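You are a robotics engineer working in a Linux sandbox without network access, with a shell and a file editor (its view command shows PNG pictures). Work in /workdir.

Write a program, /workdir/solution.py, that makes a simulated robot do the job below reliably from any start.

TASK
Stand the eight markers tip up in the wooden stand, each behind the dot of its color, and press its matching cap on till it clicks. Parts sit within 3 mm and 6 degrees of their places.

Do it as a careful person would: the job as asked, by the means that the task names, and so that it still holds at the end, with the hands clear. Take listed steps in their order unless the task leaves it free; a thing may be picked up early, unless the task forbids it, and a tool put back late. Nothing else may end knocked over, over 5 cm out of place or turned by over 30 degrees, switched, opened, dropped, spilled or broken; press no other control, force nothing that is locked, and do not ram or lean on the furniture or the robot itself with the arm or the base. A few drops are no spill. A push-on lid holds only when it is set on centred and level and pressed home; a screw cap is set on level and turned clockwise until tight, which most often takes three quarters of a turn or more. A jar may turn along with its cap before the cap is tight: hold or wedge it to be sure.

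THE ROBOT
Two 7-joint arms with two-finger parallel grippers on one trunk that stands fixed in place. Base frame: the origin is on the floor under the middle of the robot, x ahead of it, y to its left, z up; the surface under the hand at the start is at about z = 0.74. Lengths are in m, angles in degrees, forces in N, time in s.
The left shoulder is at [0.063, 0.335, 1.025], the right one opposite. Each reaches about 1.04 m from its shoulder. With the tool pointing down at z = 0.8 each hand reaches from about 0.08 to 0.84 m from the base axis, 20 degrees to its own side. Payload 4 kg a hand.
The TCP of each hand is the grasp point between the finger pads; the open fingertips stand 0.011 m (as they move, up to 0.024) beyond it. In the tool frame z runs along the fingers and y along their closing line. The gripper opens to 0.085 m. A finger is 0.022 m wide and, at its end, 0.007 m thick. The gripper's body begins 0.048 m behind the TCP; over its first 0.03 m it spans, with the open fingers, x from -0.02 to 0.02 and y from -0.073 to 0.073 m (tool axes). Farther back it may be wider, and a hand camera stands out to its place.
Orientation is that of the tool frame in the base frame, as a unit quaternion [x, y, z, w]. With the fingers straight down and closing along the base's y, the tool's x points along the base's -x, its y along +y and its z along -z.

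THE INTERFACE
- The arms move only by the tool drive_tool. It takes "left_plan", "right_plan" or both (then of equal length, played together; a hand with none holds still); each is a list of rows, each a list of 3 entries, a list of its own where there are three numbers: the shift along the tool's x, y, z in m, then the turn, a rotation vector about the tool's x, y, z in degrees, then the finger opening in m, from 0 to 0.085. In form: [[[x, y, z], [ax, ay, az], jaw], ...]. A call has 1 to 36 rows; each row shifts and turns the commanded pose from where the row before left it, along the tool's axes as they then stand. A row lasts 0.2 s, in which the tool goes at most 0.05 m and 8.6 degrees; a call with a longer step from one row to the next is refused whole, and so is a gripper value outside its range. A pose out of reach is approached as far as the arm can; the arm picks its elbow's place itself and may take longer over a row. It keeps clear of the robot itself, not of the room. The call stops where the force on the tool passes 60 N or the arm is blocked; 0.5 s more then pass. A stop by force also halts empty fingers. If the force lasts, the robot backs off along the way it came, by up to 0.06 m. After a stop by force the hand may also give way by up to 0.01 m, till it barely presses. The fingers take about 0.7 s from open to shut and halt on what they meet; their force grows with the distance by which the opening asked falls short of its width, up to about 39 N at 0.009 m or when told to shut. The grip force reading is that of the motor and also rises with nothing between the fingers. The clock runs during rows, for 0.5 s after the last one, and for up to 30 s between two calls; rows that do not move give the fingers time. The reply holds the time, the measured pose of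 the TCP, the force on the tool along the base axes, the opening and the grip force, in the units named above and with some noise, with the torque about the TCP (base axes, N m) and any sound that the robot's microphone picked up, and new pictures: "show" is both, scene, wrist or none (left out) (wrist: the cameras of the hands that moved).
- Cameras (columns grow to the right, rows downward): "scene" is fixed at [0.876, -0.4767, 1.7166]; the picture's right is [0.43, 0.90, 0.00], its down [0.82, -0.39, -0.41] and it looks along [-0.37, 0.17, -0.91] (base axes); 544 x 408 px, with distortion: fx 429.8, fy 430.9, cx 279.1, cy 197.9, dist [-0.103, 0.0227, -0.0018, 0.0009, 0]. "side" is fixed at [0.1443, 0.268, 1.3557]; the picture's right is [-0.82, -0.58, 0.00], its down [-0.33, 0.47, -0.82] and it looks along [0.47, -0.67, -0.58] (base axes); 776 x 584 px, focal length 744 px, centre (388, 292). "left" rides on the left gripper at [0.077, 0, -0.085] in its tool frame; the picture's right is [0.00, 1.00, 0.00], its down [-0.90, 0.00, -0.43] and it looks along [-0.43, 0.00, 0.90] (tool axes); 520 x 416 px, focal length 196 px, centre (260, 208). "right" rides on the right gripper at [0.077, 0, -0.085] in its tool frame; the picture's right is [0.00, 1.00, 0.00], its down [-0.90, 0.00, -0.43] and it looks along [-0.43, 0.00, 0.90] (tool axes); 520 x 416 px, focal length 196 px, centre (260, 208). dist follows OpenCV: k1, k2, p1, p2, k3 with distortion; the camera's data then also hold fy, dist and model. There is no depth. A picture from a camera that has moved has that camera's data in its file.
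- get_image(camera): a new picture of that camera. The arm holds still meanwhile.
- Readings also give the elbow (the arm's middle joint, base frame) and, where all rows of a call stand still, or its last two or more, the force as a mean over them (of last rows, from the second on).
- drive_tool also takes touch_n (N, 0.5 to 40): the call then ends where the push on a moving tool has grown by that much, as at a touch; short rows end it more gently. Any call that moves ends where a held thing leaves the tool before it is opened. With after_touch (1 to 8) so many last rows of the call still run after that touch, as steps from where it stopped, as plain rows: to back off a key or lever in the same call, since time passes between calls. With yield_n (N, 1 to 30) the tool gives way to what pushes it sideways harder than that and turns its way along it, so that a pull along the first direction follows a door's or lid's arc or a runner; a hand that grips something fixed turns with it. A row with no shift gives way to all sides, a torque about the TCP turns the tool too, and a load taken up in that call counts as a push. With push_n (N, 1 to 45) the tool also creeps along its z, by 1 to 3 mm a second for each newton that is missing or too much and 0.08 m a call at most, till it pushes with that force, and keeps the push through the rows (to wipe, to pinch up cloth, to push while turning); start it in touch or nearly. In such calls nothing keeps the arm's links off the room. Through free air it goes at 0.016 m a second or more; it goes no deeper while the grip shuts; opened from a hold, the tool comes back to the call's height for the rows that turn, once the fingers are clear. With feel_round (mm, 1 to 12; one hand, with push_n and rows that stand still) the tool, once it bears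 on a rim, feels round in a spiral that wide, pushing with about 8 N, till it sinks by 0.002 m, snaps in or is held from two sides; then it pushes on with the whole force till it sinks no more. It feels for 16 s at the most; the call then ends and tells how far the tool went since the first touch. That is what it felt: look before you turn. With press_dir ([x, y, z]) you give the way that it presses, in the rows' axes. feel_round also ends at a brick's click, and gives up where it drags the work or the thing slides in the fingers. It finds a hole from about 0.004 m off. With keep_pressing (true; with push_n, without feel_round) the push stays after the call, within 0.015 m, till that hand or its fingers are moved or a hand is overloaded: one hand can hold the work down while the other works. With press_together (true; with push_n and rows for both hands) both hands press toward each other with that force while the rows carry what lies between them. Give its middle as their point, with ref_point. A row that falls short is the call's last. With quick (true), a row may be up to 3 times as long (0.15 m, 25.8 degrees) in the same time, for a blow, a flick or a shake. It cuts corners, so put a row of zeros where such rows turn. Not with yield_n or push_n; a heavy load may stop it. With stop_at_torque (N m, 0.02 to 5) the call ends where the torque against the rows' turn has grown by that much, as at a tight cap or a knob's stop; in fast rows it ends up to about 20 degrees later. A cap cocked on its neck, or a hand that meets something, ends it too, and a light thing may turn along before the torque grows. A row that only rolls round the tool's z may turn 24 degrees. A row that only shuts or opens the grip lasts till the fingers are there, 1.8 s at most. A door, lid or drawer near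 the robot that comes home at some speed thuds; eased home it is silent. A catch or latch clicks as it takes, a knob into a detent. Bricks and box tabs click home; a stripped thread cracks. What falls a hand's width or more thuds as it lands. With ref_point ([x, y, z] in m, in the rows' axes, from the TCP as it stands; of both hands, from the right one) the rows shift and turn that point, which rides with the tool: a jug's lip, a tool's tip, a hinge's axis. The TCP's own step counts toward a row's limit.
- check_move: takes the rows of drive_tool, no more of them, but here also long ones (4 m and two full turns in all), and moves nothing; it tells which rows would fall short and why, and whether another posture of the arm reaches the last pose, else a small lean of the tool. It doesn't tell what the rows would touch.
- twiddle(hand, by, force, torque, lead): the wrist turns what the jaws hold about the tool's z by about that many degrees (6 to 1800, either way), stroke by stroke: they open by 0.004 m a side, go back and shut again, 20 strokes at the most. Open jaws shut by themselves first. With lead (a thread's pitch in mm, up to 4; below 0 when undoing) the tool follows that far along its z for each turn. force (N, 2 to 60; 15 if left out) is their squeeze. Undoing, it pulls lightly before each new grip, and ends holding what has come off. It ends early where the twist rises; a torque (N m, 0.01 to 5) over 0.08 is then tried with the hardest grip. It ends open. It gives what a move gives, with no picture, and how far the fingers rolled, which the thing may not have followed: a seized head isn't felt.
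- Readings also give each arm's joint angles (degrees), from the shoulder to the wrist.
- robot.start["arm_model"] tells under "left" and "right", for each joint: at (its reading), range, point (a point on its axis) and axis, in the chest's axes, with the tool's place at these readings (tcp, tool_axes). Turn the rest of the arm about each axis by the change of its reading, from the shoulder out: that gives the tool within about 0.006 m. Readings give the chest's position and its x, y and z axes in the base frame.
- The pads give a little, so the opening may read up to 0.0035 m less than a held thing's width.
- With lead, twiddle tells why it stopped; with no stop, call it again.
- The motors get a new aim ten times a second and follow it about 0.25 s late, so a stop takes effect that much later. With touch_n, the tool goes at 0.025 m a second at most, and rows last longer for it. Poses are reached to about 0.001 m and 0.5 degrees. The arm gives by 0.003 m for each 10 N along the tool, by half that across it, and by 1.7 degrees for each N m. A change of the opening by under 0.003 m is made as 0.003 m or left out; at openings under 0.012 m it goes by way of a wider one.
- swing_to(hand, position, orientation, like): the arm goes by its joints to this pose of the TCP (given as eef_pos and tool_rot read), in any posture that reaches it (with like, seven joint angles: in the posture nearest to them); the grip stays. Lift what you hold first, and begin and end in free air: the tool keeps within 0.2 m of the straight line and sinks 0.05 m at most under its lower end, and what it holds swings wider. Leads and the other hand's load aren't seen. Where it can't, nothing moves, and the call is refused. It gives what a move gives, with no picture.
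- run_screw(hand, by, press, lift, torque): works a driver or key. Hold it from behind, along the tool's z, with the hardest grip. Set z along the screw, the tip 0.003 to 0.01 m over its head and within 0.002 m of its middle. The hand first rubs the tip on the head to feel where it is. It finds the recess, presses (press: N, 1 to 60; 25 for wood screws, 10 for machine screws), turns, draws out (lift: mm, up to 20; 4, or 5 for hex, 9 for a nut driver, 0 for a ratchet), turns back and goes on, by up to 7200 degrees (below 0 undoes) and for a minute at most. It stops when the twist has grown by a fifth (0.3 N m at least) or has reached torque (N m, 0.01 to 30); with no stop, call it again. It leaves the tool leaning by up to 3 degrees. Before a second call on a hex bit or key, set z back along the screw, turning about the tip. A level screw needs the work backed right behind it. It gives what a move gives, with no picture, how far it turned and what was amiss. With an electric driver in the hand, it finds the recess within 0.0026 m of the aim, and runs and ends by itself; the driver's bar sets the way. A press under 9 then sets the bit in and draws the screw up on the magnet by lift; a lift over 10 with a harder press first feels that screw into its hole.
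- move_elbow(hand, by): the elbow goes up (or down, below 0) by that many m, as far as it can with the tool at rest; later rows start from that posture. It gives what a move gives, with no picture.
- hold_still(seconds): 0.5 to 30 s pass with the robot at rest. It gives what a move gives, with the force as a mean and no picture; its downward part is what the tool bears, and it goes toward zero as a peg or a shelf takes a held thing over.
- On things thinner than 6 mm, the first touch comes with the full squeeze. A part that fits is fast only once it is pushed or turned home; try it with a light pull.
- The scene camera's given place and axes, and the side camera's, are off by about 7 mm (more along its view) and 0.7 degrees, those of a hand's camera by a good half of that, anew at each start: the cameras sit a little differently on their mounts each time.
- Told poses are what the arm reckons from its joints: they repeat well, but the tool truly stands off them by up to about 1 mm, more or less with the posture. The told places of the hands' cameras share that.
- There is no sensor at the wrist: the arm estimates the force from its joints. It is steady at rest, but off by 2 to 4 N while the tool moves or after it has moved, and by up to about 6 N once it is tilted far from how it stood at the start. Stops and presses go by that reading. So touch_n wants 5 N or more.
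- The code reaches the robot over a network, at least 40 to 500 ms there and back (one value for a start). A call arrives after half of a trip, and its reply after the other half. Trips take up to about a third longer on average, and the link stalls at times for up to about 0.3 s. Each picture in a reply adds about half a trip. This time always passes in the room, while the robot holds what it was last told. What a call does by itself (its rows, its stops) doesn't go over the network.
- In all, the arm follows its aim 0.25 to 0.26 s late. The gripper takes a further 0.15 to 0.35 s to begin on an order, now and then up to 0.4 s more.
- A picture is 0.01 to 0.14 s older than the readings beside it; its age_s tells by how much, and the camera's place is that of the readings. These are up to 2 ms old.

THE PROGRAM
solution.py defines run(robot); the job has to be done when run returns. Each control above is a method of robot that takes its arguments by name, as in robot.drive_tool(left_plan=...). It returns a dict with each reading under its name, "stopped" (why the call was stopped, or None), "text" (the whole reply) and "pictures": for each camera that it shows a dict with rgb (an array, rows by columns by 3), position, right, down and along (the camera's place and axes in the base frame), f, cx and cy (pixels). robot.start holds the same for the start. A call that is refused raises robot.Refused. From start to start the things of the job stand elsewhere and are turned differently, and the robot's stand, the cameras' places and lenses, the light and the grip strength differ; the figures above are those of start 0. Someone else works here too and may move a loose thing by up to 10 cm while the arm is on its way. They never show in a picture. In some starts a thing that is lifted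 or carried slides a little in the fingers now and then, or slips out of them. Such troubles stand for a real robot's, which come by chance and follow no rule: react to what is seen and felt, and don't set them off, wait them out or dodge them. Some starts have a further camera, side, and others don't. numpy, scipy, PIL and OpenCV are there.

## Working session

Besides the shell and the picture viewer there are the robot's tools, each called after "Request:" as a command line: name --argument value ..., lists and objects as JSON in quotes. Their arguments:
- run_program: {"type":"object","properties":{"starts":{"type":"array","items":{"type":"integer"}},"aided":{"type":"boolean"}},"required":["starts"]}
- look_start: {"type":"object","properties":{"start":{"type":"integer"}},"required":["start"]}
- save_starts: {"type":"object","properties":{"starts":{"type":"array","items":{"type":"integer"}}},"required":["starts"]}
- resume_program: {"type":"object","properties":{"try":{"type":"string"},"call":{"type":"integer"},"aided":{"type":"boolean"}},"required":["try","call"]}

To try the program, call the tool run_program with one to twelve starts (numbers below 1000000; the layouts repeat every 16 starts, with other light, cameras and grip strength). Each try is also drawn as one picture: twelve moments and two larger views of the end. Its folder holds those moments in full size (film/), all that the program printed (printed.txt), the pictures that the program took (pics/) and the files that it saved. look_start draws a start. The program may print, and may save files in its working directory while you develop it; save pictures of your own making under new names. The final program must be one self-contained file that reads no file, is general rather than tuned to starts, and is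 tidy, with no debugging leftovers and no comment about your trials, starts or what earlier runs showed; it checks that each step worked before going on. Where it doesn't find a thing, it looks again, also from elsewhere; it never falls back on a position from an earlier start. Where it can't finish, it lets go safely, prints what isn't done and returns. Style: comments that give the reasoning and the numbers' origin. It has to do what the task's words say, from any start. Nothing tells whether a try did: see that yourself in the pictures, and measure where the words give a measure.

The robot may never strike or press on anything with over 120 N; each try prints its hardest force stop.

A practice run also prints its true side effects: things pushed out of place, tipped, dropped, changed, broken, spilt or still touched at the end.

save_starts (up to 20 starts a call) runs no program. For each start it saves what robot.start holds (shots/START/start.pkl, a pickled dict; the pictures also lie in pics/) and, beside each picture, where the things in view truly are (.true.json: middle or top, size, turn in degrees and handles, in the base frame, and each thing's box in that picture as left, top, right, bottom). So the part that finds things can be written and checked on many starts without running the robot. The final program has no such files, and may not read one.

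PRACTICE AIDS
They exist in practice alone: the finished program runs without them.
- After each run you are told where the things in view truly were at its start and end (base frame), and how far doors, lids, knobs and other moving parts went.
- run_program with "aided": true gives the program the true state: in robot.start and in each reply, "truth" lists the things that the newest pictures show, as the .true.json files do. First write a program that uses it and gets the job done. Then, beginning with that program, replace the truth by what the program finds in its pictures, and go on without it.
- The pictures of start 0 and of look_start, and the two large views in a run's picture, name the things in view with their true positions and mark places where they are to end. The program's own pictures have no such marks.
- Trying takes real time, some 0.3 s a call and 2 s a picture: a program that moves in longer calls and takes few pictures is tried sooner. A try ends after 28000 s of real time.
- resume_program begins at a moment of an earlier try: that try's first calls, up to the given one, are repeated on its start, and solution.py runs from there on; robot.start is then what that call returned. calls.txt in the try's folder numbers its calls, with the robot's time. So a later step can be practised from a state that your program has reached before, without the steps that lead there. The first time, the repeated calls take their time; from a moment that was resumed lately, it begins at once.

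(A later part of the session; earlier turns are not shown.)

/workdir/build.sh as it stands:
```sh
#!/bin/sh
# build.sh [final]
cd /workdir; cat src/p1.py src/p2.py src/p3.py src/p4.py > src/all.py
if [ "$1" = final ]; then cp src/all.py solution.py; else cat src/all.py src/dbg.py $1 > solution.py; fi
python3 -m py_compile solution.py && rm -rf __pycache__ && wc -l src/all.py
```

```bash
cd /workdir && cat src/p3.py; cat src/dbg.py
```

```text
# ---------------------------------------------------------------- what is where
AREA = (0.15, -0.95), (0.98, 0.20)      # the part of the table that the right arm can look at
GOOD, SURE = 0.55, 0.7                  # shares of an outline: a true fit confirms over 0.6, a false one less
GLIMPSE = 0.08                          # the share of its outline that shows the stand to be still there
ON_TABLE = shifts(10 * MM * X, 10 * MM * Y)


def best_of(things):
    best = max(things, key=lambda thing: thing.quality, default=None)
    return best if best and best.quality > GOOD else None


def cap_guesses(colour, spots, floor):
    """Caps that stand or lie at these spots."""
    poses = [(HALF_LENGTH['cap'], UP)] + [(RADIUS['cap'], level(heading)) for heading in range(0, 180, 45)]
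    return [Thing('cap', colour, np.r_[spot[:2], floor + rise], axis)
            for spot in spots for rise, axis in poses]


class Scene:
    """What the robot knows of the table. Parts go by the key (kind, colour)."""

    def __init__(self, palette):
        self.palette = palette
        self.table = TABLE_Z
        self.stand = None
        self.slots = {}                 # colour: its place along the stand, as the dots tell
        self.loose = {}                 # key: the part as it was last seen
        self.placed = set()             # keys of the parts that are in their places
        self.sheets = []
        self.chart = self.to_anything = None
        self.racks, self.strangers = [], []     # as patches for the room

    def seat(self, kind, colour, stand=None):
        """The part as it will be in its place."""
        rise = HALF_LENGTH['marker'] - HOLE_DEPTH + (CAP_SEAT if kind == 'cap' else 0)
        pos = (stand or self.stand).at(HOLE_ROW, self.slots[colour]) + rise * UP
        return Thing(kind, colour, pos, UP, sunk=HOLE_DEPTH * (kind == 'marker'))

    def standing(self, but=None):
        return [self.seat(*key) for key in self.placed if key[1] != but]

    def room(self, but=None, more=()):
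        """The obstacles, without the part that the hand is meant to touch."""
        things = [self.seat(*key) for key in self.placed if key != but]
        things += [thing for key, thing in self.loose.items() if key != but]
        # The map can't tell a rack from the parts on it; those are taken from its level top.
        raised = but in self.loose and self.loose[but].lying and self.loose[but].pos[2] > self.table + 14 * MM
        things += list(more) + [self.stand] * bool(self.stand)
        return Room(self.table, things, self.sheets, self.strangers + ([] if raised else self.racks))

    # -- the stand
    def fit_stand(self, stand, views, **options):
        freedoms = ON_TABLE + turns(3 * UP) + shifts((1 if self.slots else 8) * MM * UP)
        if self.slots:
            stand = replace(stand, pos=np.r_[stand.pos[:2], self.table + STAND_HEIGHT])
        covers = [self.seat(*key, stand) for key in self.placed]
        stand = fit(stand, views, self.palette, freedoms, covers, **options)
        # The rows look alike when shifted by a place, but then the dots show other colours.
        votes = 0.0
        for colour, slot in self.slots.items():
            likeness = self.dot_likeness(stand, slot, views, covers)
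            votes += likeness.pop(colour) - max(likeness.values())
        return stand if votes > -0.5 else replace(stand, quality=0.0)

    def dot_likeness(self, stand, slot, views, covers=()):
        points = stand.at(DOT_ROW, slot) + 3 * MM * np.array([0 * X, X, Y, -X, -Y])
        pixels = np.vstack([view.sample(view.project(points)[None])[0][view.shows(points, view.clear(covers))]
                            for view in views])
        return {colour: self.palette.like(pixels, colour).mean() if len(pixels) else 0.0 for colour in PAINTS}

    def find_stand(self, views):
        """Looks where the stand was, and then everywhere. Returns it, or None."""
        stand = self.stand and best_of([self.fit_stand(self.stand, views, scrap=GLIMPSE)])
        if not stand:
            margin = MARGIN if self.slots else FIRST_MARGIN
            chart = Chart(views, self.palette, self.table + STAND_HEIGHT, AREA, margin=margin)
            stand = best_of([self.fit_stand(guess, views) for guess in chart.stands()])
        return stand

    def read_dots(self, views):
        likeness = [list(self.dot_likeness(self.stand, slot, views).values()) for slot in SLOTS]
        places, colours = linear_sum_assignment(likeness, maximize=True)
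        self.slots = {list(PAINTS)[c]: SLOTS[p] for p, c in zip(places, colours)}

    # -- markers and caps
    def covers(self, kind, colour):
        """What is left out of the search for a part. A marker's middle band looks like its cap."""
        marker = self.loose.get(('marker', colour))
        return self.standing() + ([marker] if marker and kind == 'cap' else [])

    def fit_marker(self, marker, views):
        covers, rest = self.standing(), self.table + RADIUS['marker']
        if not marker.lying:
            return fit(marker, views, self.palette, ON_TABLE, covers)
        freedoms = ON_TABLE + shifts(10 * MM * UP) + turns(10 * UP, 2 * np.cross(UP, marker.axis))
        marker = fit(marker, views, self.palette, freedoms, covers)
        if marker.pos[2] < rest + 4 * MM:
            # It lies on the bare table, whose height is known better than a picture can tell.
            flat = replace(marker, pos=np.r_[marker.pos[:2], rest], axis=level(heading_of(marker.axis)))
            flat = fit(flat, views, self.palette, ON_TABLE + turns(5 * UP), covers, reach=4)
            return flat if flat.quality > GOOD else marker
        return marker

    def fit_cap(self, cap, views):
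        """A cap is too small for a picture to tell its distance, so its height is left as guessed."""
        covers = self.covers('cap', cap.colour)
        cap = fit(cap, views, self.palette, ON_TABLE + (turns(30 * UP) if cap.lying else []), covers)
        if self.on_stand(cap.pos) != (cap.pos[2] > self.stand.pos[2]):      # in the wood or in the air
            return replace(cap, quality=0.0)
        top = cap.pos + HALF_LENGTH['cap'] * UP
        open_views = [view for view in views if not cap.lying and view.shows(top, view.clear(covers)).all()]
        if open_views:
            steepest = max(open_views, key=lambda view: unit(view.origin - top)[2])
            # From above, a closed end reads about 1 or more, and a mouth under 0.7.
            if (self.end_brightness(cap, steepest) > 0.85) != (cap.axis[2] > 0):
                return fit(replace(cap, axis=-cap.axis), views, self.palette, ON_TABLE, covers)
        return cap

    def on_stand(self, points, margin=0.0):
        return (np.abs((points - self.stand.pos) @ plan_axes(self.stand.axis)) < STAND_HALF + margin).all(-1)

    def guesses(self, key, views, chart):
        """Batches of poses to try for a part: where it was, where such parts usually are, and, if it
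        is lost, where it may have fallen. The last takes several pictures, as heights matter."""
        (kind, colour), last = key, self.loose.get(key)
        if last:
            yield [last]
        chart = chart or Chart(views, self.palette, self.table + 18 * MM, AREA, self.standing())
        if kind == 'marker':
            yield chart.markers(colour)
        else:
            yield cap_guesses(colour, chart.cap_spots(colour) + ([last.pos] if last else []), self.table)
        if len(views) == 1 or (last and last.quality > SURE):
            return
        if kind == 'marker':
            holes = [self.seat(kind, other) for other in PAINTS if (kind, other) not in self.placed]
            yield [replace(seat, colour=colour) for seat in holes]
        else:
            fallen = []                 # on the table, in a rack, on its markers or on the stand
            for floor in self.table + np.array([0, 6 * MM, 20 * MM, STAND_HEIGHT]):
                chart = Chart(views, self.palette, floor + 18 * MM, AREA, self.covers(*key))
                fallen += cap_guesses(colour, chart.cap_spots(colour, on_table=False), floor)
            yield fallen

    def find(self, key, views, chart=None):
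        """Tries guess after guess till one fits beyond doubt. Returns the best fit, or None."""
        fit_part, fits = self.fit_cap if key[0] == 'cap' else self.fit_marker, []
        foreign = Room(self.table, [], self.sheets, self.strangers)     # these bear the same paints
        for batch in self.guesses(key, views, chart):
            fits += [fit_part(guess, views) for guess in batch if foreign.distance(guess.pos[None]) > 0]
            if any(seen.quality > SURE for seen in fits):
                break
        return best_of(fits)

    def end_brightness(self, cap, view):
        """The darkest spot on the end that faces the camera, over the cap's side next to it.
        Even where light falls into the bore, some of it stays darker than a closed end."""
        way = np.sign((view.origin - cap.pos) @ cap.axis)
        front = unit(np.cross(cap.axis, np.cross(view.origin - cap.pos, cap.axis)) + 1e-9)
        side = np.cross(cap.axis, front)
        disc = np.array([r * MM * level(a)[:2] for r in (1.5, 3, 4.5) for a in range(0, 360, 30)])
        face = cap.at(way * HALF_LENGTH['cap']) + disc @ [front, side]
        wall = cap.at(way * np.linspace(0, 14, 5) * MM) + 8 * MM * front
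        face, wall = (view.sample(view.project(points)[None]).max(-1) for points in (face, wall))
        return face.min() / max(wall.mean(), 1)

    def is_seated(self, key, views):
        """Whether the pictures show the part upright in its place, within 3 mm. A cap may sit
        higher: whether it is home is told by its click."""
        seat = self.seat(*key)
        freedoms = shifts(0.7 * MM * X, 0.7 * MM * Y, 8 * MM * UP) + turns(1.5 * X, 1.5 * Y)
        seen = fit(seat, views, self.palette, freedoms, self.standing(but=key[1]))
        slack = [3 * MM, 3 * MM, 10 * MM if seat.kind == 'cap' else 3 * MM]
        return seen.quality > 0.42 and np.linalg.norm((seen.pos - seat.pos) / slack) < 1

    def find_sheets(self, views, margin=MARGIN):
        behind = (self.stand.pos[0], AREA[0][1]), AREA[1]
        chart = Chart(views, self.palette, self.table, behind, self.standing(), margin)
        self.sheets = chart.sheets() or self.sheets

    def read_table(self, views, wanted):
        """Takes stock: the easels, the clutter, the bare table and the wanted parts."""
        chart = Chart(views, self.palette, self.table + 18 * MM, AREA, self.standing())
        for key in wanted:
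            found, last = self.find(key, views, chart), self.loose.get(key)
            if found and (not last or found.quality > min(SURE, last.quality)):     # else it may be hidden
                self.loose[key] = found
        self.find_sheets(views)
        taken = chart.like('table', 2 * MM) < 0.4
        self.chart, self.to_anything = chart, chart.distances(taken)
        unknown = taken & chart.seen & ~self.on_stand(chart.points, 12 * MM)
        for start, end in self.sheets:
            along, back = np.moveaxis((chart.points - start) @ plan_axes(unit(end - start)), -1, 0)
            unknown &= (back < -15 * MM) | (along < -0.08) | (along > np.linalg.norm(end - start) + 0.08)
        # The patch that reaches the chart's near border is the floor.
        labels = cv2.connectedComponents(np.uint8(chart.wider(unknown, 12 * MM)))[1]
        solid = ~np.isin(labels, np.r_[0, labels[:, 0]])
        # What is wider than any part is taken for a rack with markers in it, 26 mm high.
        self.racks = [(chart, chart.distances(chart.wider(solid, 30 * MM)), 26 * MM)]
        if not self.strangers and len(self.loose) == 2 * len(PAINTS):
            # What stands apart from all the parts isn't ours, and may be as tall as a bottle.
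            for thing in self.loose.values():
                solid &= np.linalg.norm(chart.points - thing.pos, axis=-1) > 0.085
            self.strangers = [(chart, chart.distances(solid), 0.15)]


# ======================= development tail (never in the final file)
import pickle, time, traceback
np.set_printoptions(precision=4, suppress=True, linewidth=220)
_T = open('trace.txt', 'w'); _LOG = []; _J = [None]; _N = [0, 0]
_MAX = 1400
class _Stop(Exception): pass
def _t(*a): print(*a, file=_T, flush=True)
def _f(x):
    if isinstance(x, Thing): return f'<{x.colour} {x.kind} {np.round(x.pos*1e3,1)} {np.round(x.axis,3)} q{x.quality:.2f}>'
    if isinstance(x, Pose): return f'P({np.round(x.pos*1e3,1)} {np.round(x.angles,1)})'
    if isinstance(x, Grip): return f'G({x.yaw:.0f},{x.lean},{x.along*1e3:.0f})'
    if isinstance(x, (list, tuple)): return '[' + ','.join(_f(y) for y in x[:4]) + ']'
    if isinstance(x, (View, Room, Chart)): return type(x).__name__ + str(getattr(x, 'n', ''))
    if isinstance(x, float): return f'{x:.4f}'
    return str(x)[:70]
class _Proxy:
    def __init__(s, r): s.r = r; s.start = r.start; s.Refused = r.Refused; s.truth = {t['name']: t for t in r.start.get('truth', [])}
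    def __getattr__(s, name):
        def call(**kw):
            if _N[0] > _MAX: raise _Stop()
            r = getattr(s.r, name)(**kw); _N[0] += 1
            for t in r.get('truth', []) or []: s.truth[t['name']] = t
            e = {k: v for k, v in r.items() if k != 'pictures'}
            e['pictures'] = {c: {**p, 'rgb': cv2.imencode('.png', p['rgb'])[1]} for c, p in (r.get('pictures') or {}).items()}
            _LOG.append((name, kw, e))
            heard = [l for l in r['text'].split('\n') if 'heard' in l]
            if name == 'check_move':
                if 'fall short' in r['text']: _t('      CHECK', r['text'][:200])
            elif r.get('stopped') or heard or kw.get('touch_n') or abs(np.array(r['right_contact_force'])).max() > 6:
                _t(f'      #{_N[0]} t{r["time_s"]}', r['right_eef_pos'], 'F', r['right_contact_force'], 'w', r['right_gripper_width'], (r.get('stopped') or '')[:90], *heard)
            return r
        return call
def _wrap(cls, name, after=None, args=True):
    fn = getattr(cls, name)
    def w(self, *a, **k):
        if after is None: _t(f'{name} #{_N[0]}', *[_f(x) for x in a]); return fn(self, *a, **k)
        r = fn(self, *a, **k); _t(f'   {name}', *([_f(x) for x in a] if args else []), '->', _f(r), after(self, r, *a)); return r
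    setattr(cls, name, w)
def _err(thing):
    if not thing: return ''
    t = _J[0].robot.truth.get({'marker': f'{thing.colour} marker', 'cap': f'{thing.colour} marker cap', 'stand': 'marker stand'}[thing.kind])
    return '' if not t else f'err {np.round((thing.pos - t["centre"] - (thing.kind == "stand") * .016 * UP) * 1e3, 1)} tilt {t["tilt"]}'
_vi = View.__init__
def _vinit(self, *a): _vi(self, *a); _N[1] += 1; self.n = _N[1]
View.__init__ = _vinit
for _n in 'take put_down set_in_place inspect press_with_fingertips find_mouth recover survey_until let_go unflip search'.split(): _wrap(Job, _n)
_wrap(Job, 'go', lambda j, r, *g: f'J{np.round(j.arm.reply["right_joint angles"]).astype(int).tolist()} t{j.arm.reply["time_s"]}')
_wrap(Job, 'choose', lambda j, r, *a: '', False)
_wrap(Job, 'boxed_in', lambda *a: '')
_cg = Job.check_grip
def _check_grip(self, view):
    b = self.held; _cg(self, view); _t('   grip', _f(view), _f(b), '->', _f(self.held) if self.held is not b else 'KEPT', _err(self.load()[0]))
Job.check_grip = _check_grip
_wrap(Scene, 'find', lambda s, r, *a: _err(r) + ' ' + _f(a[1]) + _f(a[0]), False)
_wrap(Scene, 'find_stand', lambda s, r, *a: _err(r) + ' ' + _f(a[0]), False)
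_wrap(Scene, 'is_seated', lambda *a: _f(_LAST[0]))
_wrap(Scene, 'end_brightness', lambda *a: '', False)
_wrap(Scene, 'read_table', lambda s, *a: f'{s.sheets} table {s.table} mount {_J[0].mount} {list(s.slots)}', False)
_wrap(Arm, 'lower_to', lambda *a: '')
_fit = fit; _LAST = [None]
def fit(*a, **k): _LAST[0] = _fit(*a, **k); return _LAST[0]
_ji = Job.__init__
def _jinit(self, r): _ji(self, r); _J[0] = self
Job.__init__ = _jinit
_print = print
def print(*a, **k):
    _print(*a, **k)
    if 'file' not in k: _print('>>>', *a, file=_T, flush=True)
_run = run
def run(robot):
    t0 = time.time()
    try: _run(_Proxy(robot))
    except _Stop: print('CALL LIMIT')
    except Exception: print(traceback.format_exc()[-1500:])
    finally:
        pickle.dump(_LOG, open('log.pkl', 'wb')); print('calls', _N, 'real', round(time.time() - t0), 'cpu', round(time.process_time()))
```

```bash
cd /workdir && cat src/p1.py
```

```text
"""Stand eight markers tip up in their stand and press the matching caps on.

The right arm does the work and sees through the camera on its gripper. Every step is
"look, act, check", so a thing that was moved or lost is simply looked for again.

A marker lies flat, and the table keeps a level hand from it. So it is taken from above, laid
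on a free spot, taken again with the hand leaning 45 degrees one way, and stands upright once
the hand leans 45 degrees the other way. A lying cap is stood on its mouth in the same manner.

Lengths are in m, angles in degrees, forces in N; MM marks numbers given in millimetres.
"""
import collections
import functools
import itertools
from dataclasses import dataclass, replace

import cv2
import numpy as np
from scipy.optimize import linear_sum_assignment
from scipy.spatial.transform import Rotation

MM = 0.001
X, Y, UP = np.eye(3)

# ---------------------------------------------------------------- the parts
# All sizes are measured on the parts, in close pictures and between the jaws.
TABLE_Z = 0.74                          # as given; refined by the stand's measured height
STAND_HALF = np.array([32, 152]) * MM   # half the width and half the length of the block
STAND_HEIGHT = 32 * MM
HOLE_ROW, DOT_ROW = 8 * MM, -17 * MM    # the two rows, off the block's centre line
SLOTS = (np.arange(8) - 3.5) * 36 * MM  # places along the rows
HOLE_RADIUS, DOT_RADIUS = 8.25 * MM, 7.8 * MM
HOLE_DEPTH = 26 * MM
HALF_LENGTH = {'marker': 61 * MM, 'cap': 19 * MM}
RADIUS = {'marker': 8 * MM, 'cap': 9 * MM}
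NECK_RADIUS, LIP_RADIUS = 5.5 * MM, 9.3 * MM
CAP_SEAT = 53 * MM                      # from a marker's middle to that of its cap, pressed home
# A marker's bands from its rear to its tip: from, to (off the middle), radius, is it white.
BANDS = [(-61 * MM, -46.7 * MM, 7.8 * MM, False), (-46.7 * MM, -20.4 * MM, 8 * MM, True),
         (-20.4 * MM, 11.2 * MM, 7.8 * MM, False), (11.2 * MM, 34.4 * MM, 8 * MM, True),
         (37 * MM, 48 * MM, NECK_RADIUS, False)]

# The paints as a camera shows them once the brightest white reads WHITE in all channels.
WHITE = 222
PAINTS = {'red': (177, 44, 38), 'orange': (193, 92, 26), 'yellow': (200, 166, 17),
          'green': (45, 127, 58), 'blue': (40, 70, 153), 'purple': (101, 56, 140),
          'brown': (83, 54, 40), 'black': (41, 38, 36)}
WOOD = (205, 178, 134)
# Upright sides catch the wood's warm glow, and yellow burns out where it faces the lamp.
OTHER_LOOKS = {'white': (128, 122, 106), 'black': (38, 30, 19), 'yellow': (222, 226, 122)}


def unit(v):
    return v / np.maximum(np.linalg.norm(v, axis=-1, keepdims=True), 1e-12)


def level(heading):
    """The level direction with this heading."""
    return np.array([np.cos(np.radians(heading)), np.sin(np.radians(heading)), 0.0])


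def heading_of(v):
    return np.degrees(np.arctan2(v[1], v[0]))


def plan_axes(direction):
    """As columns: a level direction, and the one to its left."""
    return np.transpose([direction, np.cross(UP, direction)])


def angle_between(a, b):
    return np.degrees(np.arccos(np.clip(a @ b, -1, 1)))


@dataclass
class Thing:
    """A marker or cap: its middle, and its axis toward the end that has to be up.
    The stand: the middle of its top, and the direction from the dots to the holes."""
    kind: str
    colour: str
    pos: np.ndarray
    axis: np.ndarray
    quality: float = 0.0                # share of its outline that the pictures confirmed
    sunk: float = 0.0                   # how much of it is hidden in a hole

    def at(self, along, across=0.0):
        """Points along the axis and (for level things) to the left of it."""
        return (self.pos + np.multiply.outer(along, self.axis)
                + np.multiply.outer(across, np.cross(UP, self.axis)))

    def carried(self, origin, axes):
        """The same thing in the base frame, if so far it was given in this frame."""
        return replace(self, pos=origin + axes @ self.pos, axis=axes @ self.axis)

    def seen_from(self, origin, axes):
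        return replace(self, pos=(self.pos - origin) @ axes, axis=self.axis @ axes)

    @property
    def lying(self):
        return abs(self.axis[2]) < 0.7


# ---------------------------------------------------------------- colours and pictures
MARGIN, FIRST_MARGIN = 3, 14            # px left out round the fingers; more till the camera's error is known


class Palette:
    """Tells how much a pixel looks like each paint, under this light and in this camera."""
    LEVELS = 44                         # steps of the look-up table, about the size of the grain
    LOW, HIGH = np.log(25), np.log(330)  # logarithms turn shade into a shift; 25 damps dark grain

    def __init__(self, pictures):
        # Nothing on the table reflects more blue than white paint and paper do, and most of
        # what the camera sees past the fingers is the table itself.
        pixels = np.vstack([cv2.blur(p, (3, 3))[:220].reshape(-1, 3) for p in pictures])
        low, high = np.percentile(pixels[:, 2], [98.5, 99.7])
        white = np.median(pixels[(pixels[:, 2] >= low) & (pixels[:, 2] <= high)], axis=0)
        self.gain = (WHITE / white).astype(np.float32)
        self.table = np.median(pixels, axis=0) * self.gain
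        # name, colour, least and most light on it (as linear factors), most gloss.
        # The warm paints change their hue in strong light, as their red reaches the camera's limit.
        looks = [(name, rgb, 0.3 if name == 'brown' else 0.15, 3.5 if rgb[0] > 150 else 1.7, 0.05)
                 for name, rgb in PAINTS.items()]
        looks += [(name, rgb, 0.5, 1.2, 0) for name, rgb in OTHER_LOOKS.items()]
        looks += [('white', (WHITE,) * 3, 0.3, 1.4, 0), ('wood', WOOD, 0.4, 1.7, 0.05),
                  ('table', self.table, 0.3, 1.5, 0)]
        steps = np.linspace(self.LOW, self.HIGH, self.LEVELS)
        grid = np.stack(np.meshgrid(steps, steps, steps, indexing='ij'), -1).reshape(-1, 3)
        gaps = {}
        for name, rgb, least, most, gloss in looks:
            light, sheen = np.meshgrid(np.geomspace(least, most, 20), np.linspace(0, 1, 5) ** 2)
            linear = light.reshape(-1, 1) * ((np.array(rgb) / 255) ** 2.2
                                             + gloss * sheen.reshape(-1, 1))
            shades = np.log(255 * np.minimum(linear ** (1 / 2.2), self.gain) + 25)
            gap = ((shades ** 2).sum(1) - 2 * grid @ shades.T).min(1) + (grid ** 2).sum(1)
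            gaps[name] = np.minimum(gap, gaps.get(name, gap))
        nearest = np.min(list(gaps.values()), axis=0)
        self.tables = {name: np.exp(-(gap - nearest) / 0.012 - nearest / 0.12).astype(np.float32)
                       for name, gap in gaps.items()}

    def like(self, rgb, name):
        """0 to 1 for each of these raw pixels."""
        place = (np.log(np.maximum(rgb, 0) * self.gain + 25) - self.LOW) / (self.HIGH - self.LOW)
        r, g, b = np.moveaxis(np.rint(np.minimum(place, 1) * (self.LEVELS - 1)).astype(int), -1, 0)
        return self.tables[name][(r * self.LEVELS + g) * self.LEVELS + b]


def finger_length(opening):
    """How far the fingertips stand beyond the TCP: they swing on an arc, from 24 mm when
    nearly shut to 11 mm when wide open."""
    return np.interp(opening, [0.03, 0.04, 0.06, 0.085], [24, 22, 18.5, 11]) * MM


def tool_pose(reply, hand='right'):
    return np.array(reply[hand + '_eef_pos']), Rotation.from_quat(reply[hand + '_tool_rot']).as_matrix()


class View:
    """One picture of the right hand's camera, taken at rest."""

    def __init__(self, reply, mount):
        picture = reply['pictures']['right']
        self.rgb = np.asarray(picture['rgb'], np.float32)
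        self.focal = picture['f']
        self.centre = np.array([picture['cx'], picture['cy']]) - 0.5    # pixel centres are whole
        told = np.stack([picture['right'], picture['down'], picture['along']], axis=1)
        self.told = np.array(picture['position']), Rotation.from_matrix(told).as_matrix()
        self.tool = tool_pose(reply)
        self.opening = reply['right_gripper_width']
        self.load = []                  # what the hand holds
        self.remount(mount)

    def remount(self, mount):
        """mount: the shift and turn (rad) by which the camera sits off its told place."""
        self.origin = self.told[0] + self.told[1] @ mount[:3]
        self.axes = self.told[1] @ Rotation.from_rotvec(mount[3:]).as_matrix()

    def project(self, points):
        local = (points - self.origin) @ self.axes
        return self.centre + self.focal * local[..., :2] / np.maximum(local[..., 2:], 1e-4)

    def sample(self, pixels, image=None, how=cv2.INTER_LINEAR):
        pixels = np.clip(pixels, -9, 9999).astype(np.float32)
        return cv2.remap(self.rgb if image is None else image, pixels, None, how)

    def clear(self, covers=(), margin=MARGIN):
        """The mask of the pixels that the hand, its load and these markers and caps leave free."""
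        tips = [[11 * MM, side * self.opening / 2, finger_length(self.opening)] for side in (-1, 1)]
        (left, top), (right, _) = self.project(self.tool[0] + np.array(tips) @ self.tool[1].T)
        rows, columns = np.indices(self.rgb.shape[:2])
        outward = np.maximum(left - columns, columns - right)
        # A fingertip is 18 px wide; from there its links slope away to the picture's corners.
        # The palm fills the picture from 100 rows below the tips.
        hand = (outward > -margin) & (rows > top - margin + 0.6 * np.maximum(outward - 18, 0))
        mask = np.uint8(~hand & (rows < top + 100))
        for thing in [*covers, *self.load]:
            balls = thing.at(np.linspace(thing.sunk - HALF_LENGTH[thing.kind], HALF_LENGTH[thing.kind], 13))
            for ball, pixel in zip(balls, self.project(balls)):
                depth = (ball - self.origin) @ self.axes[:, 2]
                if depth > 0.02:
                    size = 1.3 * RADIUS[thing.kind] * self.focal * np.linalg.norm(ball - self.origin)
                    cv2.circle(mask, np.rint(pixel).astype(int).tolist(), int(size / depth ** 2) + 1, 0, -1)
        mask[:2] = mask[:, :2] = mask[:, -2:] = 0
        return mask

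    def shows(self, points, mask):
        return self.sample(self.project(points).reshape(1, -1, 2), mask, cv2.INTER_NEAREST)[0] > 0


# ---------------------------------------------------------------- fitting outlines to edges
def stand_outline(stand):
    """Pieces of outline: points, tangents, directions away from the paint, the paint."""
    left = np.cross(UP, stand.axis)
    ring = np.array([level(a) for a in range(0, 360, 24)])
    pieces = [(middle + radius * ring, np.cross(UP, ring), -ring, 'wood')
              for row, radius in ((HOLE_ROW, HOLE_RADIUS), (DOT_ROW, DOT_RADIUS))
              for middle in stand.at(row, SLOTS)]
    for side in (-1, 1):
        pieces.append((stand.at(side * STAND_HALF[0], np.linspace(-0.95, 0.95, 24) * STAND_HALF[1]),
                       left, side * stand.axis, 'wood'))
        pieces.append((stand.at(np.linspace(-0.8, 0.8, 8) * STAND_HALF[0], side * STAND_HALF[1]),
                       stand.axis, side * left, 'wood'))
    return pieces


def round_outline(thing, eye):
    """The same for a marker or cap, as seen from eye."""
    axis, half, radius = thing.axis, HALF_LENGTH[thing.kind], RADIUS[thing.kind]
    height = (eye - thing.pos) @ axis
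    offset = eye - thing.at(height)
    front = unit(offset + 1e-9)
    grazing = np.arccos(min(1.0, radius / max(np.linalg.norm(offset), 1e-6)))

    def radial(angles):
        return np.outer(np.cos(angles), front) + np.outer(np.sin(angles), np.cross(axis, front))

    def sides(start, end, r, paint):
        places = np.arange(start + 3 * MM, end - 2 * MM, 4 * MM)
        return [(thing.at(places) + r * out, axis, out, paint)
                for out in radial([-grazing, grazing]) if grazing > 0.8]

    def border(place, r, way, spread):
        out = radial(np.linspace(-spread, spread, 7) * grazing)
        return thing.at(place) + r * out, np.cross(axis, out), way * axis, thing.colour

    def rim(way, rounding):
        # An end that faces the eye shows its far arc against the background, else its near one.
        start, end = (grazing, 2 * np.pi - grazing) if way * height > half else (-grazing, grazing)
        out = radial(np.linspace(start, end, 2 + int(3.3 * (end - start)))[1:-1])
        points = thing.at(way * (half - rounding)) + (radius - 0.7 * MM) * out
        return points, np.cross(axis, out), out + way * axis, thing.colour

    if thing.kind == 'cap' and axis[2] < -0.95:
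        # Standing on its closed end, a cap shows little but the lip round its mouth.
        out = radial(np.radians(np.arange(0, 360, 15)))
        return [(thing.at(-half) + LIP_RADIUS * out, np.cross(axis, out), out, thing.colour)]
    if thing.kind == 'cap':
        return sides(-half, half, radius - 0.7 * MM, thing.colour) + [rim(-1, 0.4 * MM), rim(1, 0.4 * MM)]
    if height > 2 * np.linalg.norm(offset):
        # Seen from the tip, the white bands mirror the table and the rear band shrinks to a line.
        start, end, r, _ = BANDS[2]
        return (sides(start, end - 8 * MM, r, thing.colour) + sides(*BANDS[4][:3], thing.colour)
                + [border(start, radius, -1, 0.6), border(end, radius, 1, 0.45)])
    pieces = [] if thing.sunk else [rim(-1, 1.3 * MM)]
    for start, end, r, white in BANDS:
        pieces += sides(max(start, thing.sunk - half), end, r, 'white' if white else thing.colour)
        if white and start > thing.sunk - half:
            pieces.append(border(start, r, 1, 0.6))
    pieces.append(border(BANDS[2][0], radius, -1, 0.6))
    # Seen from behind, the shoulder hides the foot of the neck.
    shoulder, neck = BANDS[3][1], BANDS[4][0]
    place, r = (neck, NECK_RADIUS) if height > neck + 0.1 else (shoulder, radius)
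    return pieces + [border(place, r, -1, 0.35)]


def outline(thing, eye):
    pieces = stand_outline(thing) if thing.kind == 'stand' else round_outline(thing, eye)
    return (*(np.vstack([np.broadcast_to(p[k], p[0].shape) for p in pieces]) for k in range(3)),
            np.array([p[3] for p in pieces for _ in p[0]]))


def find_edges(thing, view, mask, palette, reach):
    """Seeks each visible point of the outline within reach (px) along its normal. Returns the
    points, their normals, how far off the edges lie, and how well these suit the paint."""
    points, tangents, outward, paints = outline(thing, view.origin)
    keep = view.shows(points, mask)
    if not keep.any():
        return np.zeros((0, 3)), np.zeros((0, 2)), np.zeros(0), np.zeros(0)
    points, tangents, outward, paints = points[keep], tangents[keep], outward[keep], paints[keep]
    pixels = view.project(points)
    normals = unit(view.project(points + 1e-4 * tangents) - pixels)[:, ::-1] * [1, -1]
    normals *= np.sign(((view.project(points + 1e-4 * outward) - pixels) * normals).sum(1))[:, None]
    # Profiles in half pixels. An edge is a peak of the colour's slope; of several, that one
    # counts which has the paint 2 px inside it and something else 2 px outside.
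    steps = np.arange(-2 * reach - 4, 2 * reach + 5) / 2
    profile = view.sample(pixels[:, None] + steps[:, None] * normals[:, None], how=cv2.INTER_CUBIC)
    like = np.zeros(profile.shape[:2])
    for paint in set(paints):
        like[paints == paint] = palette.like(profile[paints == paint], paint)
    slope = np.linalg.norm(profile[:, 3:] + profile[:, 2:-1] - profile[:, 1:-2] - profile[:, :-3], axis=-1)
    slope = (slope[:, 1:] + slope[:, :-1]) / 2
    before, here, after = slope[:, 1:-3], slope[:, 2:-2], slope[:, 3:-1]
    # Shade alone tells the stand's top from its sides, and a dark part from shadows and racks.
    light = np.abs(profile).sum(-1) + 30
    expected = 1.0 * np.isin(paints, ['black', 'brown']) - (paints == 'wood')
    rise = np.log(light[:, 8:] / light[:, :-8]) * expected[:, None]
    suits = like[:, :-8] * np.maximum(1 - like[:, 8:], rise > 0.2)
    peak = (here >= before) & (here > after) & (here > 12)
    best = np.arange(len(points)), (peak * np.sqrt(here) * (0.1 + suits)).argmax(1)
    bend = np.minimum(before[best] - 2 * here[best] + after[best], -1e-6)
    off = steps[4:-4][best[1]] + np.clip(0.25 * (before[best] - after[best]) / bend, -0.25, 0.25)
    return points, normals, off, peak[best] * (0.1 + 0.9 * suits[best])


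def shifts(*vectors):
    """Freedoms for a fit. Each is as long as the error that is to be expected along it."""
    return [np.r_[v, 0, 0, 0] for v in vectors]


def turns(*vectors):
    return [np.r_[0, 0, 0, np.radians(v)] for v in vectors]


def fit(thing, views, palette, freedoms, covers=(), reach=8, scrap=1 / 3, mount=None):
    """Moves the thing along its freedoms till its outline lies on the pictures' edges. Less than
    a scrap of the outline proves little, however well it fits, and lowers the quality.
    If mount is given, it is refined too, in place."""
    own = np.array(freedoms)
    # A hand's camera is said to sit some 4 mm and 0.4 degrees off its told place.
    slack = np.zeros((0, 6)) if mount is None else np.diag([4 * MM] * 3 + [np.radians(0.4)] * 3)
    moved = np.zeros(len(own) + len(slack))
    masks = [view.clear(covers, MARGIN if mount is None else FIRST_MARGIN) for view in views]
    for span in [reach, reach, (reach + 2) // 2, (reach + 2) // 2, min(reach, 3), 2, 2]:
        rows, offs, weights = [], [], []
        for view, mask in zip(views, masks):
            points, normals, off, suits = find_edges(thing, view, mask, palette, span)
            speeds = [f[:3] + np.cross(f[3:], points - thing.pos) for f in own]
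            speeds += [-view.axes @ f[:3] - np.cross(view.axes @ f[3:], points - view.origin) for f in slack]
            pixels = view.project(points)
            rows.append(np.transpose([((view.project(points + 1e-3 * s) - pixels) * normals).sum(1) * 1e3
                                      for s in speeds]))
            offs.append(off)
            weights.append(suits)
        rows, offs, weights = np.vstack(rows), np.concatenate(offs), np.concatenate(weights)
        if len(offs) < 8:
            return replace(thing, quality=0.0)
        step = np.zeros(len(moved))
        for scale in np.geomspace(span, max(0.4, span / 6), 6):   # ever stricter with outliers
            weighted = rows.T * weights / (1 + ((offs - rows @ step) / scale) ** 2)
            step = np.linalg.solve(weighted @ rows + np.eye(len(step)), weighted @ offs - moved)
        moved += step
        shift, turn = np.split(step[:len(own)] @ own, 2)
        thing = replace(thing, pos=thing.pos + shift, axis=Rotation.from_rotvec(turn).apply(thing.axis))
        if mount is not None:
            mount += step[len(own):] @ slack
            for view in views:
                view.remount(mount)
    wanted = max(len(offs), scrap * len(outline(thing, views[0].origin)[0]))
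    return replace(thing, quality=float(weights @ (abs(offs - rows @ step) < 1.0) / wanted))


# ---------------------------------------------------------------- searching the table
class Chart:
    """The views, laid out on a level plane as seen from above. Each cell is taken from the
    view that looks at it most steeply."""
    CELL = 2 * MM

    def __init__(self, views, palette, height, corners, covers=(), margin=MARGIN):
        self.palette, self.height, self.low = palette, height, np.array(corners[0][:2])
        xs, ys = (np.arange(corners[0][k], corners[1][k], self.CELL) for k in range(2))
        self.points = np.stack(np.meshgrid(xs, ys, [height]), axis=-1)[:, :, 0]
        self.rgb = np.zeros(self.points.shape, np.float32)
        steepest = np.zeros(self.points.shape[:2])
        for view in views:
            pixels = view.project(self.points)
            steep = unit(view.origin - self.points)[..., 2]
            steep *= view.sample(pixels, view.clear(covers, margin), cv2.INTER_NEAREST)
            better = steep > steepest
            self.rgb[better], steepest[better] = view.sample(pixels)[better], steep[better]
        self.seen = steepest > 0

    def like(self, name, blur=3 * MM):
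        """The map of a paint; where nothing was seen, it is undecided."""
        like = np.where(self.seen, self.palette.like(self.rgb, name), np.float32(0.25))
        return cv2.GaussianBlur(like, (0, 0), blur / self.CELL)

    def best_places(self, probes, headings, count):
        """probes: (map, along, across) of a pattern. Returns up to count separate places with
        their direction, where the maps under the probes are highest together."""
        logs = {id(p[0]): np.log(np.maximum(p[0], 0) + 0.1) for p in probes}  # 0.1 forgives a miss
        border = int(max(np.hypot(p[1], p[2]) for p in probes) / self.CELL) + 2
        logs = {key: np.pad(log, border, constant_values=-1.5) for key, log in logs.items()}
        rows, columns = self.seen.shape
        top, turn = np.full((rows, columns), -np.inf), np.zeros((rows, columns))
        for heading in headings:
            total = np.zeros((rows, columns), np.float32)
            for layer, along, across in probes:
                dx, dy, _ = (along * level(heading) + across * level(heading + 90)) / self.CELL
                column, row = border + round(dx), border + round(dy)
                total += logs[id(layer)][row:row + rows, column:column + columns]
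            turn[total > top] = heading
            top = np.maximum(top, total)
        places = []
        for _ in range(count):
            cell = np.unravel_index(top.argmax(), top.shape)
            places.append((self.points[cell], level(turn[cell])))
            top[np.linalg.norm(self.points - self.points[cell], axis=-1) < 20 * MM] = -np.inf
        return places

    def stands(self):
        wood = self.like('wood', 2 * MM)
        other = 1 - wood
        probes = [(other, row, slot) for row in (HOLE_ROW, DOT_ROW) for slot in SLOTS]
        probes += [(wood, row, slot) for row in (HOLE_ROW, DOT_ROW) for slot in SLOTS[1:] - 18 * MM]
        probes += [(wood, 24 * MM, slot) for slot in SLOTS]
        probes += [(wood, row, end) for row in (-22 * MM, 22 * MM) for end in (-0.144, 0.144)]
        return [Thing('stand', 'wood', *place) for place in self.best_places(probes, range(0, 360, 2), 2)]

    def markers(self, colour):
        paint, white = self.like(colour, 2 * MM), self.like('white', 2 * MM)
        probes = [(paint, s * MM, 0) for s in (-54, -13, -4, 5, 43)]
        probes += [(white, s * MM, 0) for s in (-40, -27, 19, 29)]
        other = 1 - white
        probes += [(other, s * MM, side * 14 * MM) for s in (-33, 24) for side in (-1, 1)]
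        # The white bands look alike from both ends, about a point 6 mm behind the middle.
        return [Thing('marker', colour, pos + (way - 1) * 6 * MM * axis, way * axis)
                for pos, axis in self.best_places(probes, range(0, 360, 4), 2) for way in (1, -1)]

    def cap_spots(self, colour, on_table=True):
        """Blots of this colour and of a cap's size, with bare table or else anything around them."""
        paint = self.like(colour, 4 * MM)
        around = self.like('table') if on_table else 1 - paint
        probes = [(paint, 0, 0)] * 6 + [(around, *level(a)[:2] * 27 * MM) for a in range(0, 360, 45)]
        return [pos for pos, _ in self.best_places(probes, [0], 3)]

    def sheets(self):
        """The lower edges (two points each) of the big white sheets that lean on easels."""
        logs = np.log(cv2.blur(self.rgb, (3, 3)) * self.palette.gain + 25)
        tint, table = logs - logs.mean(-1, keepdims=True), np.log(self.palette.table + 25)
        paper = np.linalg.norm(tint, axis=-1) < np.linalg.norm(tint - table + table.mean(), axis=-1)
        paper = np.uint8(self.wider(paper & self.seen & (self.like('white') > 0.4), 8 * MM))
        edges = []
        for contour in cv2.findContours(paper, cv2.RETR_EXTERNAL, cv2.CHAIN_APPROX_SIMPLE)[0]:
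            if cv2.contourArea(contour) * self.CELL ** 2 < 0.01:    # less than 10 by 10 cm
                continue
            corners = cv2.approxPolyDP(cv2.convexHull(contour), 3, True)[:, 0] * self.CELL + self.low
            # The hull runs anticlockwise, so its edge toward the robot is the one running to -y.
            start, end = max(zip(corners, np.roll(corners, -1, axis=0)), key=lambda e: e[0][1] - e[1][1])
            edges.append((np.r_[start, self.height], np.r_[end, self.height]))
        return edges

    def wider(self, mask, width):
        """The mask without what is narrower than this."""
        square = np.ones((round(width / self.CELL),) * 2, np.uint8)
        return cv2.morphologyEx(np.uint8(mask), cv2.MORPH_OPEN, square) > 0

    def distances(self, mask):
        """From each cell to the nearest cell of the mask."""
        return cv2.distanceTransform(np.uint8(~mask), cv2.DIST_L2, 5) * self.CELL

    def read(self, layer, points):
        cells = np.rint((points[..., :2] - self.low) / self.CELL).astype(int)
        cells = np.clip(cells, 0, np.array(layer.shape[::-1]) - 1)
        return layer[cells[..., 1], cells[..., 0]]
```

```bash
cd /workdir && for r in 033_start210 033_start214 033_start218; do echo == $r; ls runs/$r; ls runs/$r/pics 2>/dev/null | wc -l; cat runs/$r/printed.txt | uniq -c; done; ls v | head -30; ls exp; ls runs | head -100 | tr '\n' ' '; nproc
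```

```text
== 033_start210
calls.txt
film.png
printed.txt
solution.py
0
      3 brown cap: no room for the hand
      1 brown cap: the arm fell short
      8 brown cap: no room for the hand
      1 Not done: the orange cap was not heard to click
== 033_start214
calls.txt
film.png
printed.txt
solution.py
0
      1 red cap: the red cap slipped out
      7 green marker: the fingers shut on nothing
      1 green marker: the green marker slipped out
      1 orange cap: the orange cap slipped out
      1 All eight markers stand, with their caps on.
== 033_start218
calls.txt
film.png
printed.txt
solution.py
0
      1 yellow marker: the yellow marker slipped out
      1 Not done: the green marker is not in its place; the green cap is not in its place
a.png
b.png
l0.png
l1.png
m_left0.png
m_left1.png
m_right0.png
m_right1.png
m_scene0.png
m_scene1.png
m_side0.png
m_side1.png
m_side2.png
m_side3.png
reg_after.txt
reg_after13.txt
reg_before.txt
reg_before13.txt
base.py
cal.py
cal0.npy
cal12.pkl
cal12b.pkl
caps12.pkl
cols.pkl
drift.py
drop_tail.py
drops.py
dump.py
dump2.py
edge.py
final_020.py
final_033.py
g.py
gr.py
h.py
j7.py
k2.py
kin.py
mkresume.py
mount.py
mount2.py
mouth.py
mouth2.py
mouth3.py
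mv.py
noroom.py
old_all.py
others.py
pics.py
rect.py
refind.py
reg.py
s1.py
s10.py
s11.py
s12.py
s13.py
s14.py
s15.py
s16.py
s2.py
s3.py
s4.py
s5.py
s6.py
s7.py
s8.py
s9.py
slips.py
standing.py
sub.py
t0.py
t1.py
t2.py
t3.py
t4.py
t5.py
t6.py
t7.py
unflip_tail.py
002_start0 003_start0 004_start0 004_start1 004_start10 004_start11 004_start2 004_start3 004_start4 004_start5 004_start6 004_start7 004_start8 004_start9 005_start0 006_start0 007_start0 008_start0 009_start0 010_start0 011_start1 011_start2 011_start3 011_start4 011_start5 011_start6 011_start7 011_start8 012_start16 012_start20 012_start21 012_start25 012_start26 012_start27 012_start28 012_start29 012_start30 012_start31 013_start32 013_start33 013_start34 013_start35 013_start38 013_start39 013_start40 013_start45 014_start100 014_start101 014_start102 014_start103 014_start104 014_start105 014_start106 014_start107 015_start104 016_start104 017_start108 017_start109 017_start110 017_start111 017_start112 017_start113 018_start113 019_start111 020_start200 020_start201 020_start202 020_start203 020_start204 020_start205 020_start206 020_start207 020_start208 020_start209 021_start206 022_start206 023_start206 024_start206 025_start206 026_start206 027_start206 028_start206 029_start206 030_start206 031_start206 032_start206 033_start210 033_start211 033_start212 033_start213 033_start214 033_start215 033_start216 033_start217 033_start218 033_start219 2
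```

```bash
cd /workdir && sed -n 1,5p runs/033_start210/calls.txt | cut -c1-250; grep -n "" runs/033_start210/calls.txt | sed -n 500,600p | cut -c1-200
```

```text
1 3.7 s drive_tool
2 9.1 s drive_tool
3 9.9 s drive_tool
4 12.6 s drive_tool
5 13.4 s drive_tool
500:500 857.1 s drive_tool
501:501 857.9 s drive_tool
502:502 862.9 s drive_tool
503:503 863.6 s drive_tool
504:504 865.1 s drive_tool
505:505 866.7 s drive_tool
506:506 868.3 s drive_tool
507:507 870.1 s drive_tool
508:508 875.3 s drive_tool
509:509 876.1 s drive_tool
510:510 878.4 s drive_tool
511:511 879.2 s drive_tool
512:512 879.7 s check_move
513:513 882.3 s drive_tool
514:514 883.1 s drive_tool
515:515 885.4 s drive_tool
516:516 886.1 s drive_tool
517:517 887.4 s drive_tool
518:518 888.2 s drive_tool
519:519 890.8 s drive_tool
520:520 892.0 s drive_tool
521:521 893.5 s drive_tool
522:522 893.9 s check_move
523:523 898.8 s drive_tool
524:524 899.6 s drive_tool
525:525 900.5 s drive_tool
526:526 901.2 s drive_tool
527:527 902.0 s drive_tool
528:528 905.0 s drive_tool
529:529 906.0 s drive_tool
530:530 907.0 s drive_tool
531:531 908.0 s drive_tool
532:532 908.7 s drive_tool
533:533 910.4 s drive_tool
534:534 912.1 s drive_tool
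535:535 913.5 s drive_tool
536:536 913.8 s check_move
537:537 916.4 s drive_tool
538:538 917.2 s drive_tool
539:539 919.4 s drive_tool
540:540 920.2 s drive_tool
541:541 921.5 s drive_tool
542:542 922.3 s drive_tool
543:543 923.0 s drive_tool
544:544 925.6 s drive_tool
545:545 926.8 s drive_tool
546:546 928.2 s drive_tool
547:547 928.3 s check_move
548:548 931.8 s drive_tool
549:549 932.5 s drive_tool
550:550 934.4 s drive_tool
551:551 935.2 s drive_tool
552:552 936.0 s drive_tool
553:553 937.0 s drive_tool
554:554 937.8 s drive_tool
555:555 940.8 s drive_tool
556:556 941.8 s drive_tool
557:557 942.8 s drive_tool
558:558 944.0 s drive_tool
559:559 944.8 s drive_tool
560:560 946.4 s drive_tool
561:561 948.1 s drive_tool
562:562 949.3 s drive_tool
563:563 949.6 s check_move
564:564 952.0 s drive_tool
565:565 952.8 s drive_tool
566:566 955.0 s drive_tool
567:567 955.8 s drive_tool
568:568 957.0 s drive_tool
569:569 959.6 s drive_tool
570:570 961.2 s drive_tool
571:571 962.6 s drive_tool
572:572 962.8 s check_move
573:573 966.4 s drive_tool
574:574 967.2 s drive_tool
575:575 968.8 s drive_tool
576:576 969.6 s drive_tool
577:577 970.5 s drive_tool
578:578 971.3 s drive_tool
579:579 974.3 s drive_tool
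580:580 975.3 s drive_tool
581:581 976.3 s drive_tool
582:582 977.2 s drive_tool
583:583 978.2 s drive_tool
584:584 979.2 s drive_tool
585:585 980.2 s drive_tool
586:586 981.4 s drive_tool
587:587 983.2 s drive_tool
588:588 984.4 s drive_tool
589:589 984.6 s check_move
590:590 987.6 s drive_tool
591:591 988.4 s drive_tool
592:592 990.9 s drive_tool
593:593 991.6 s drive_tool
594:594 992.9 s drive_tool
595:595 995.5 s drive_tool
596:596 996.9 s drive_tool
597:597 998.3 s drive_tool
598:598 998.4 s check_move
599:599 1002.0 s drive_tool
600:600 1002.8 s drive_tool
```

```bash
cd /workdir && ./build.sh && cp -r src src_033
```

```text
1560 src/all.py
```

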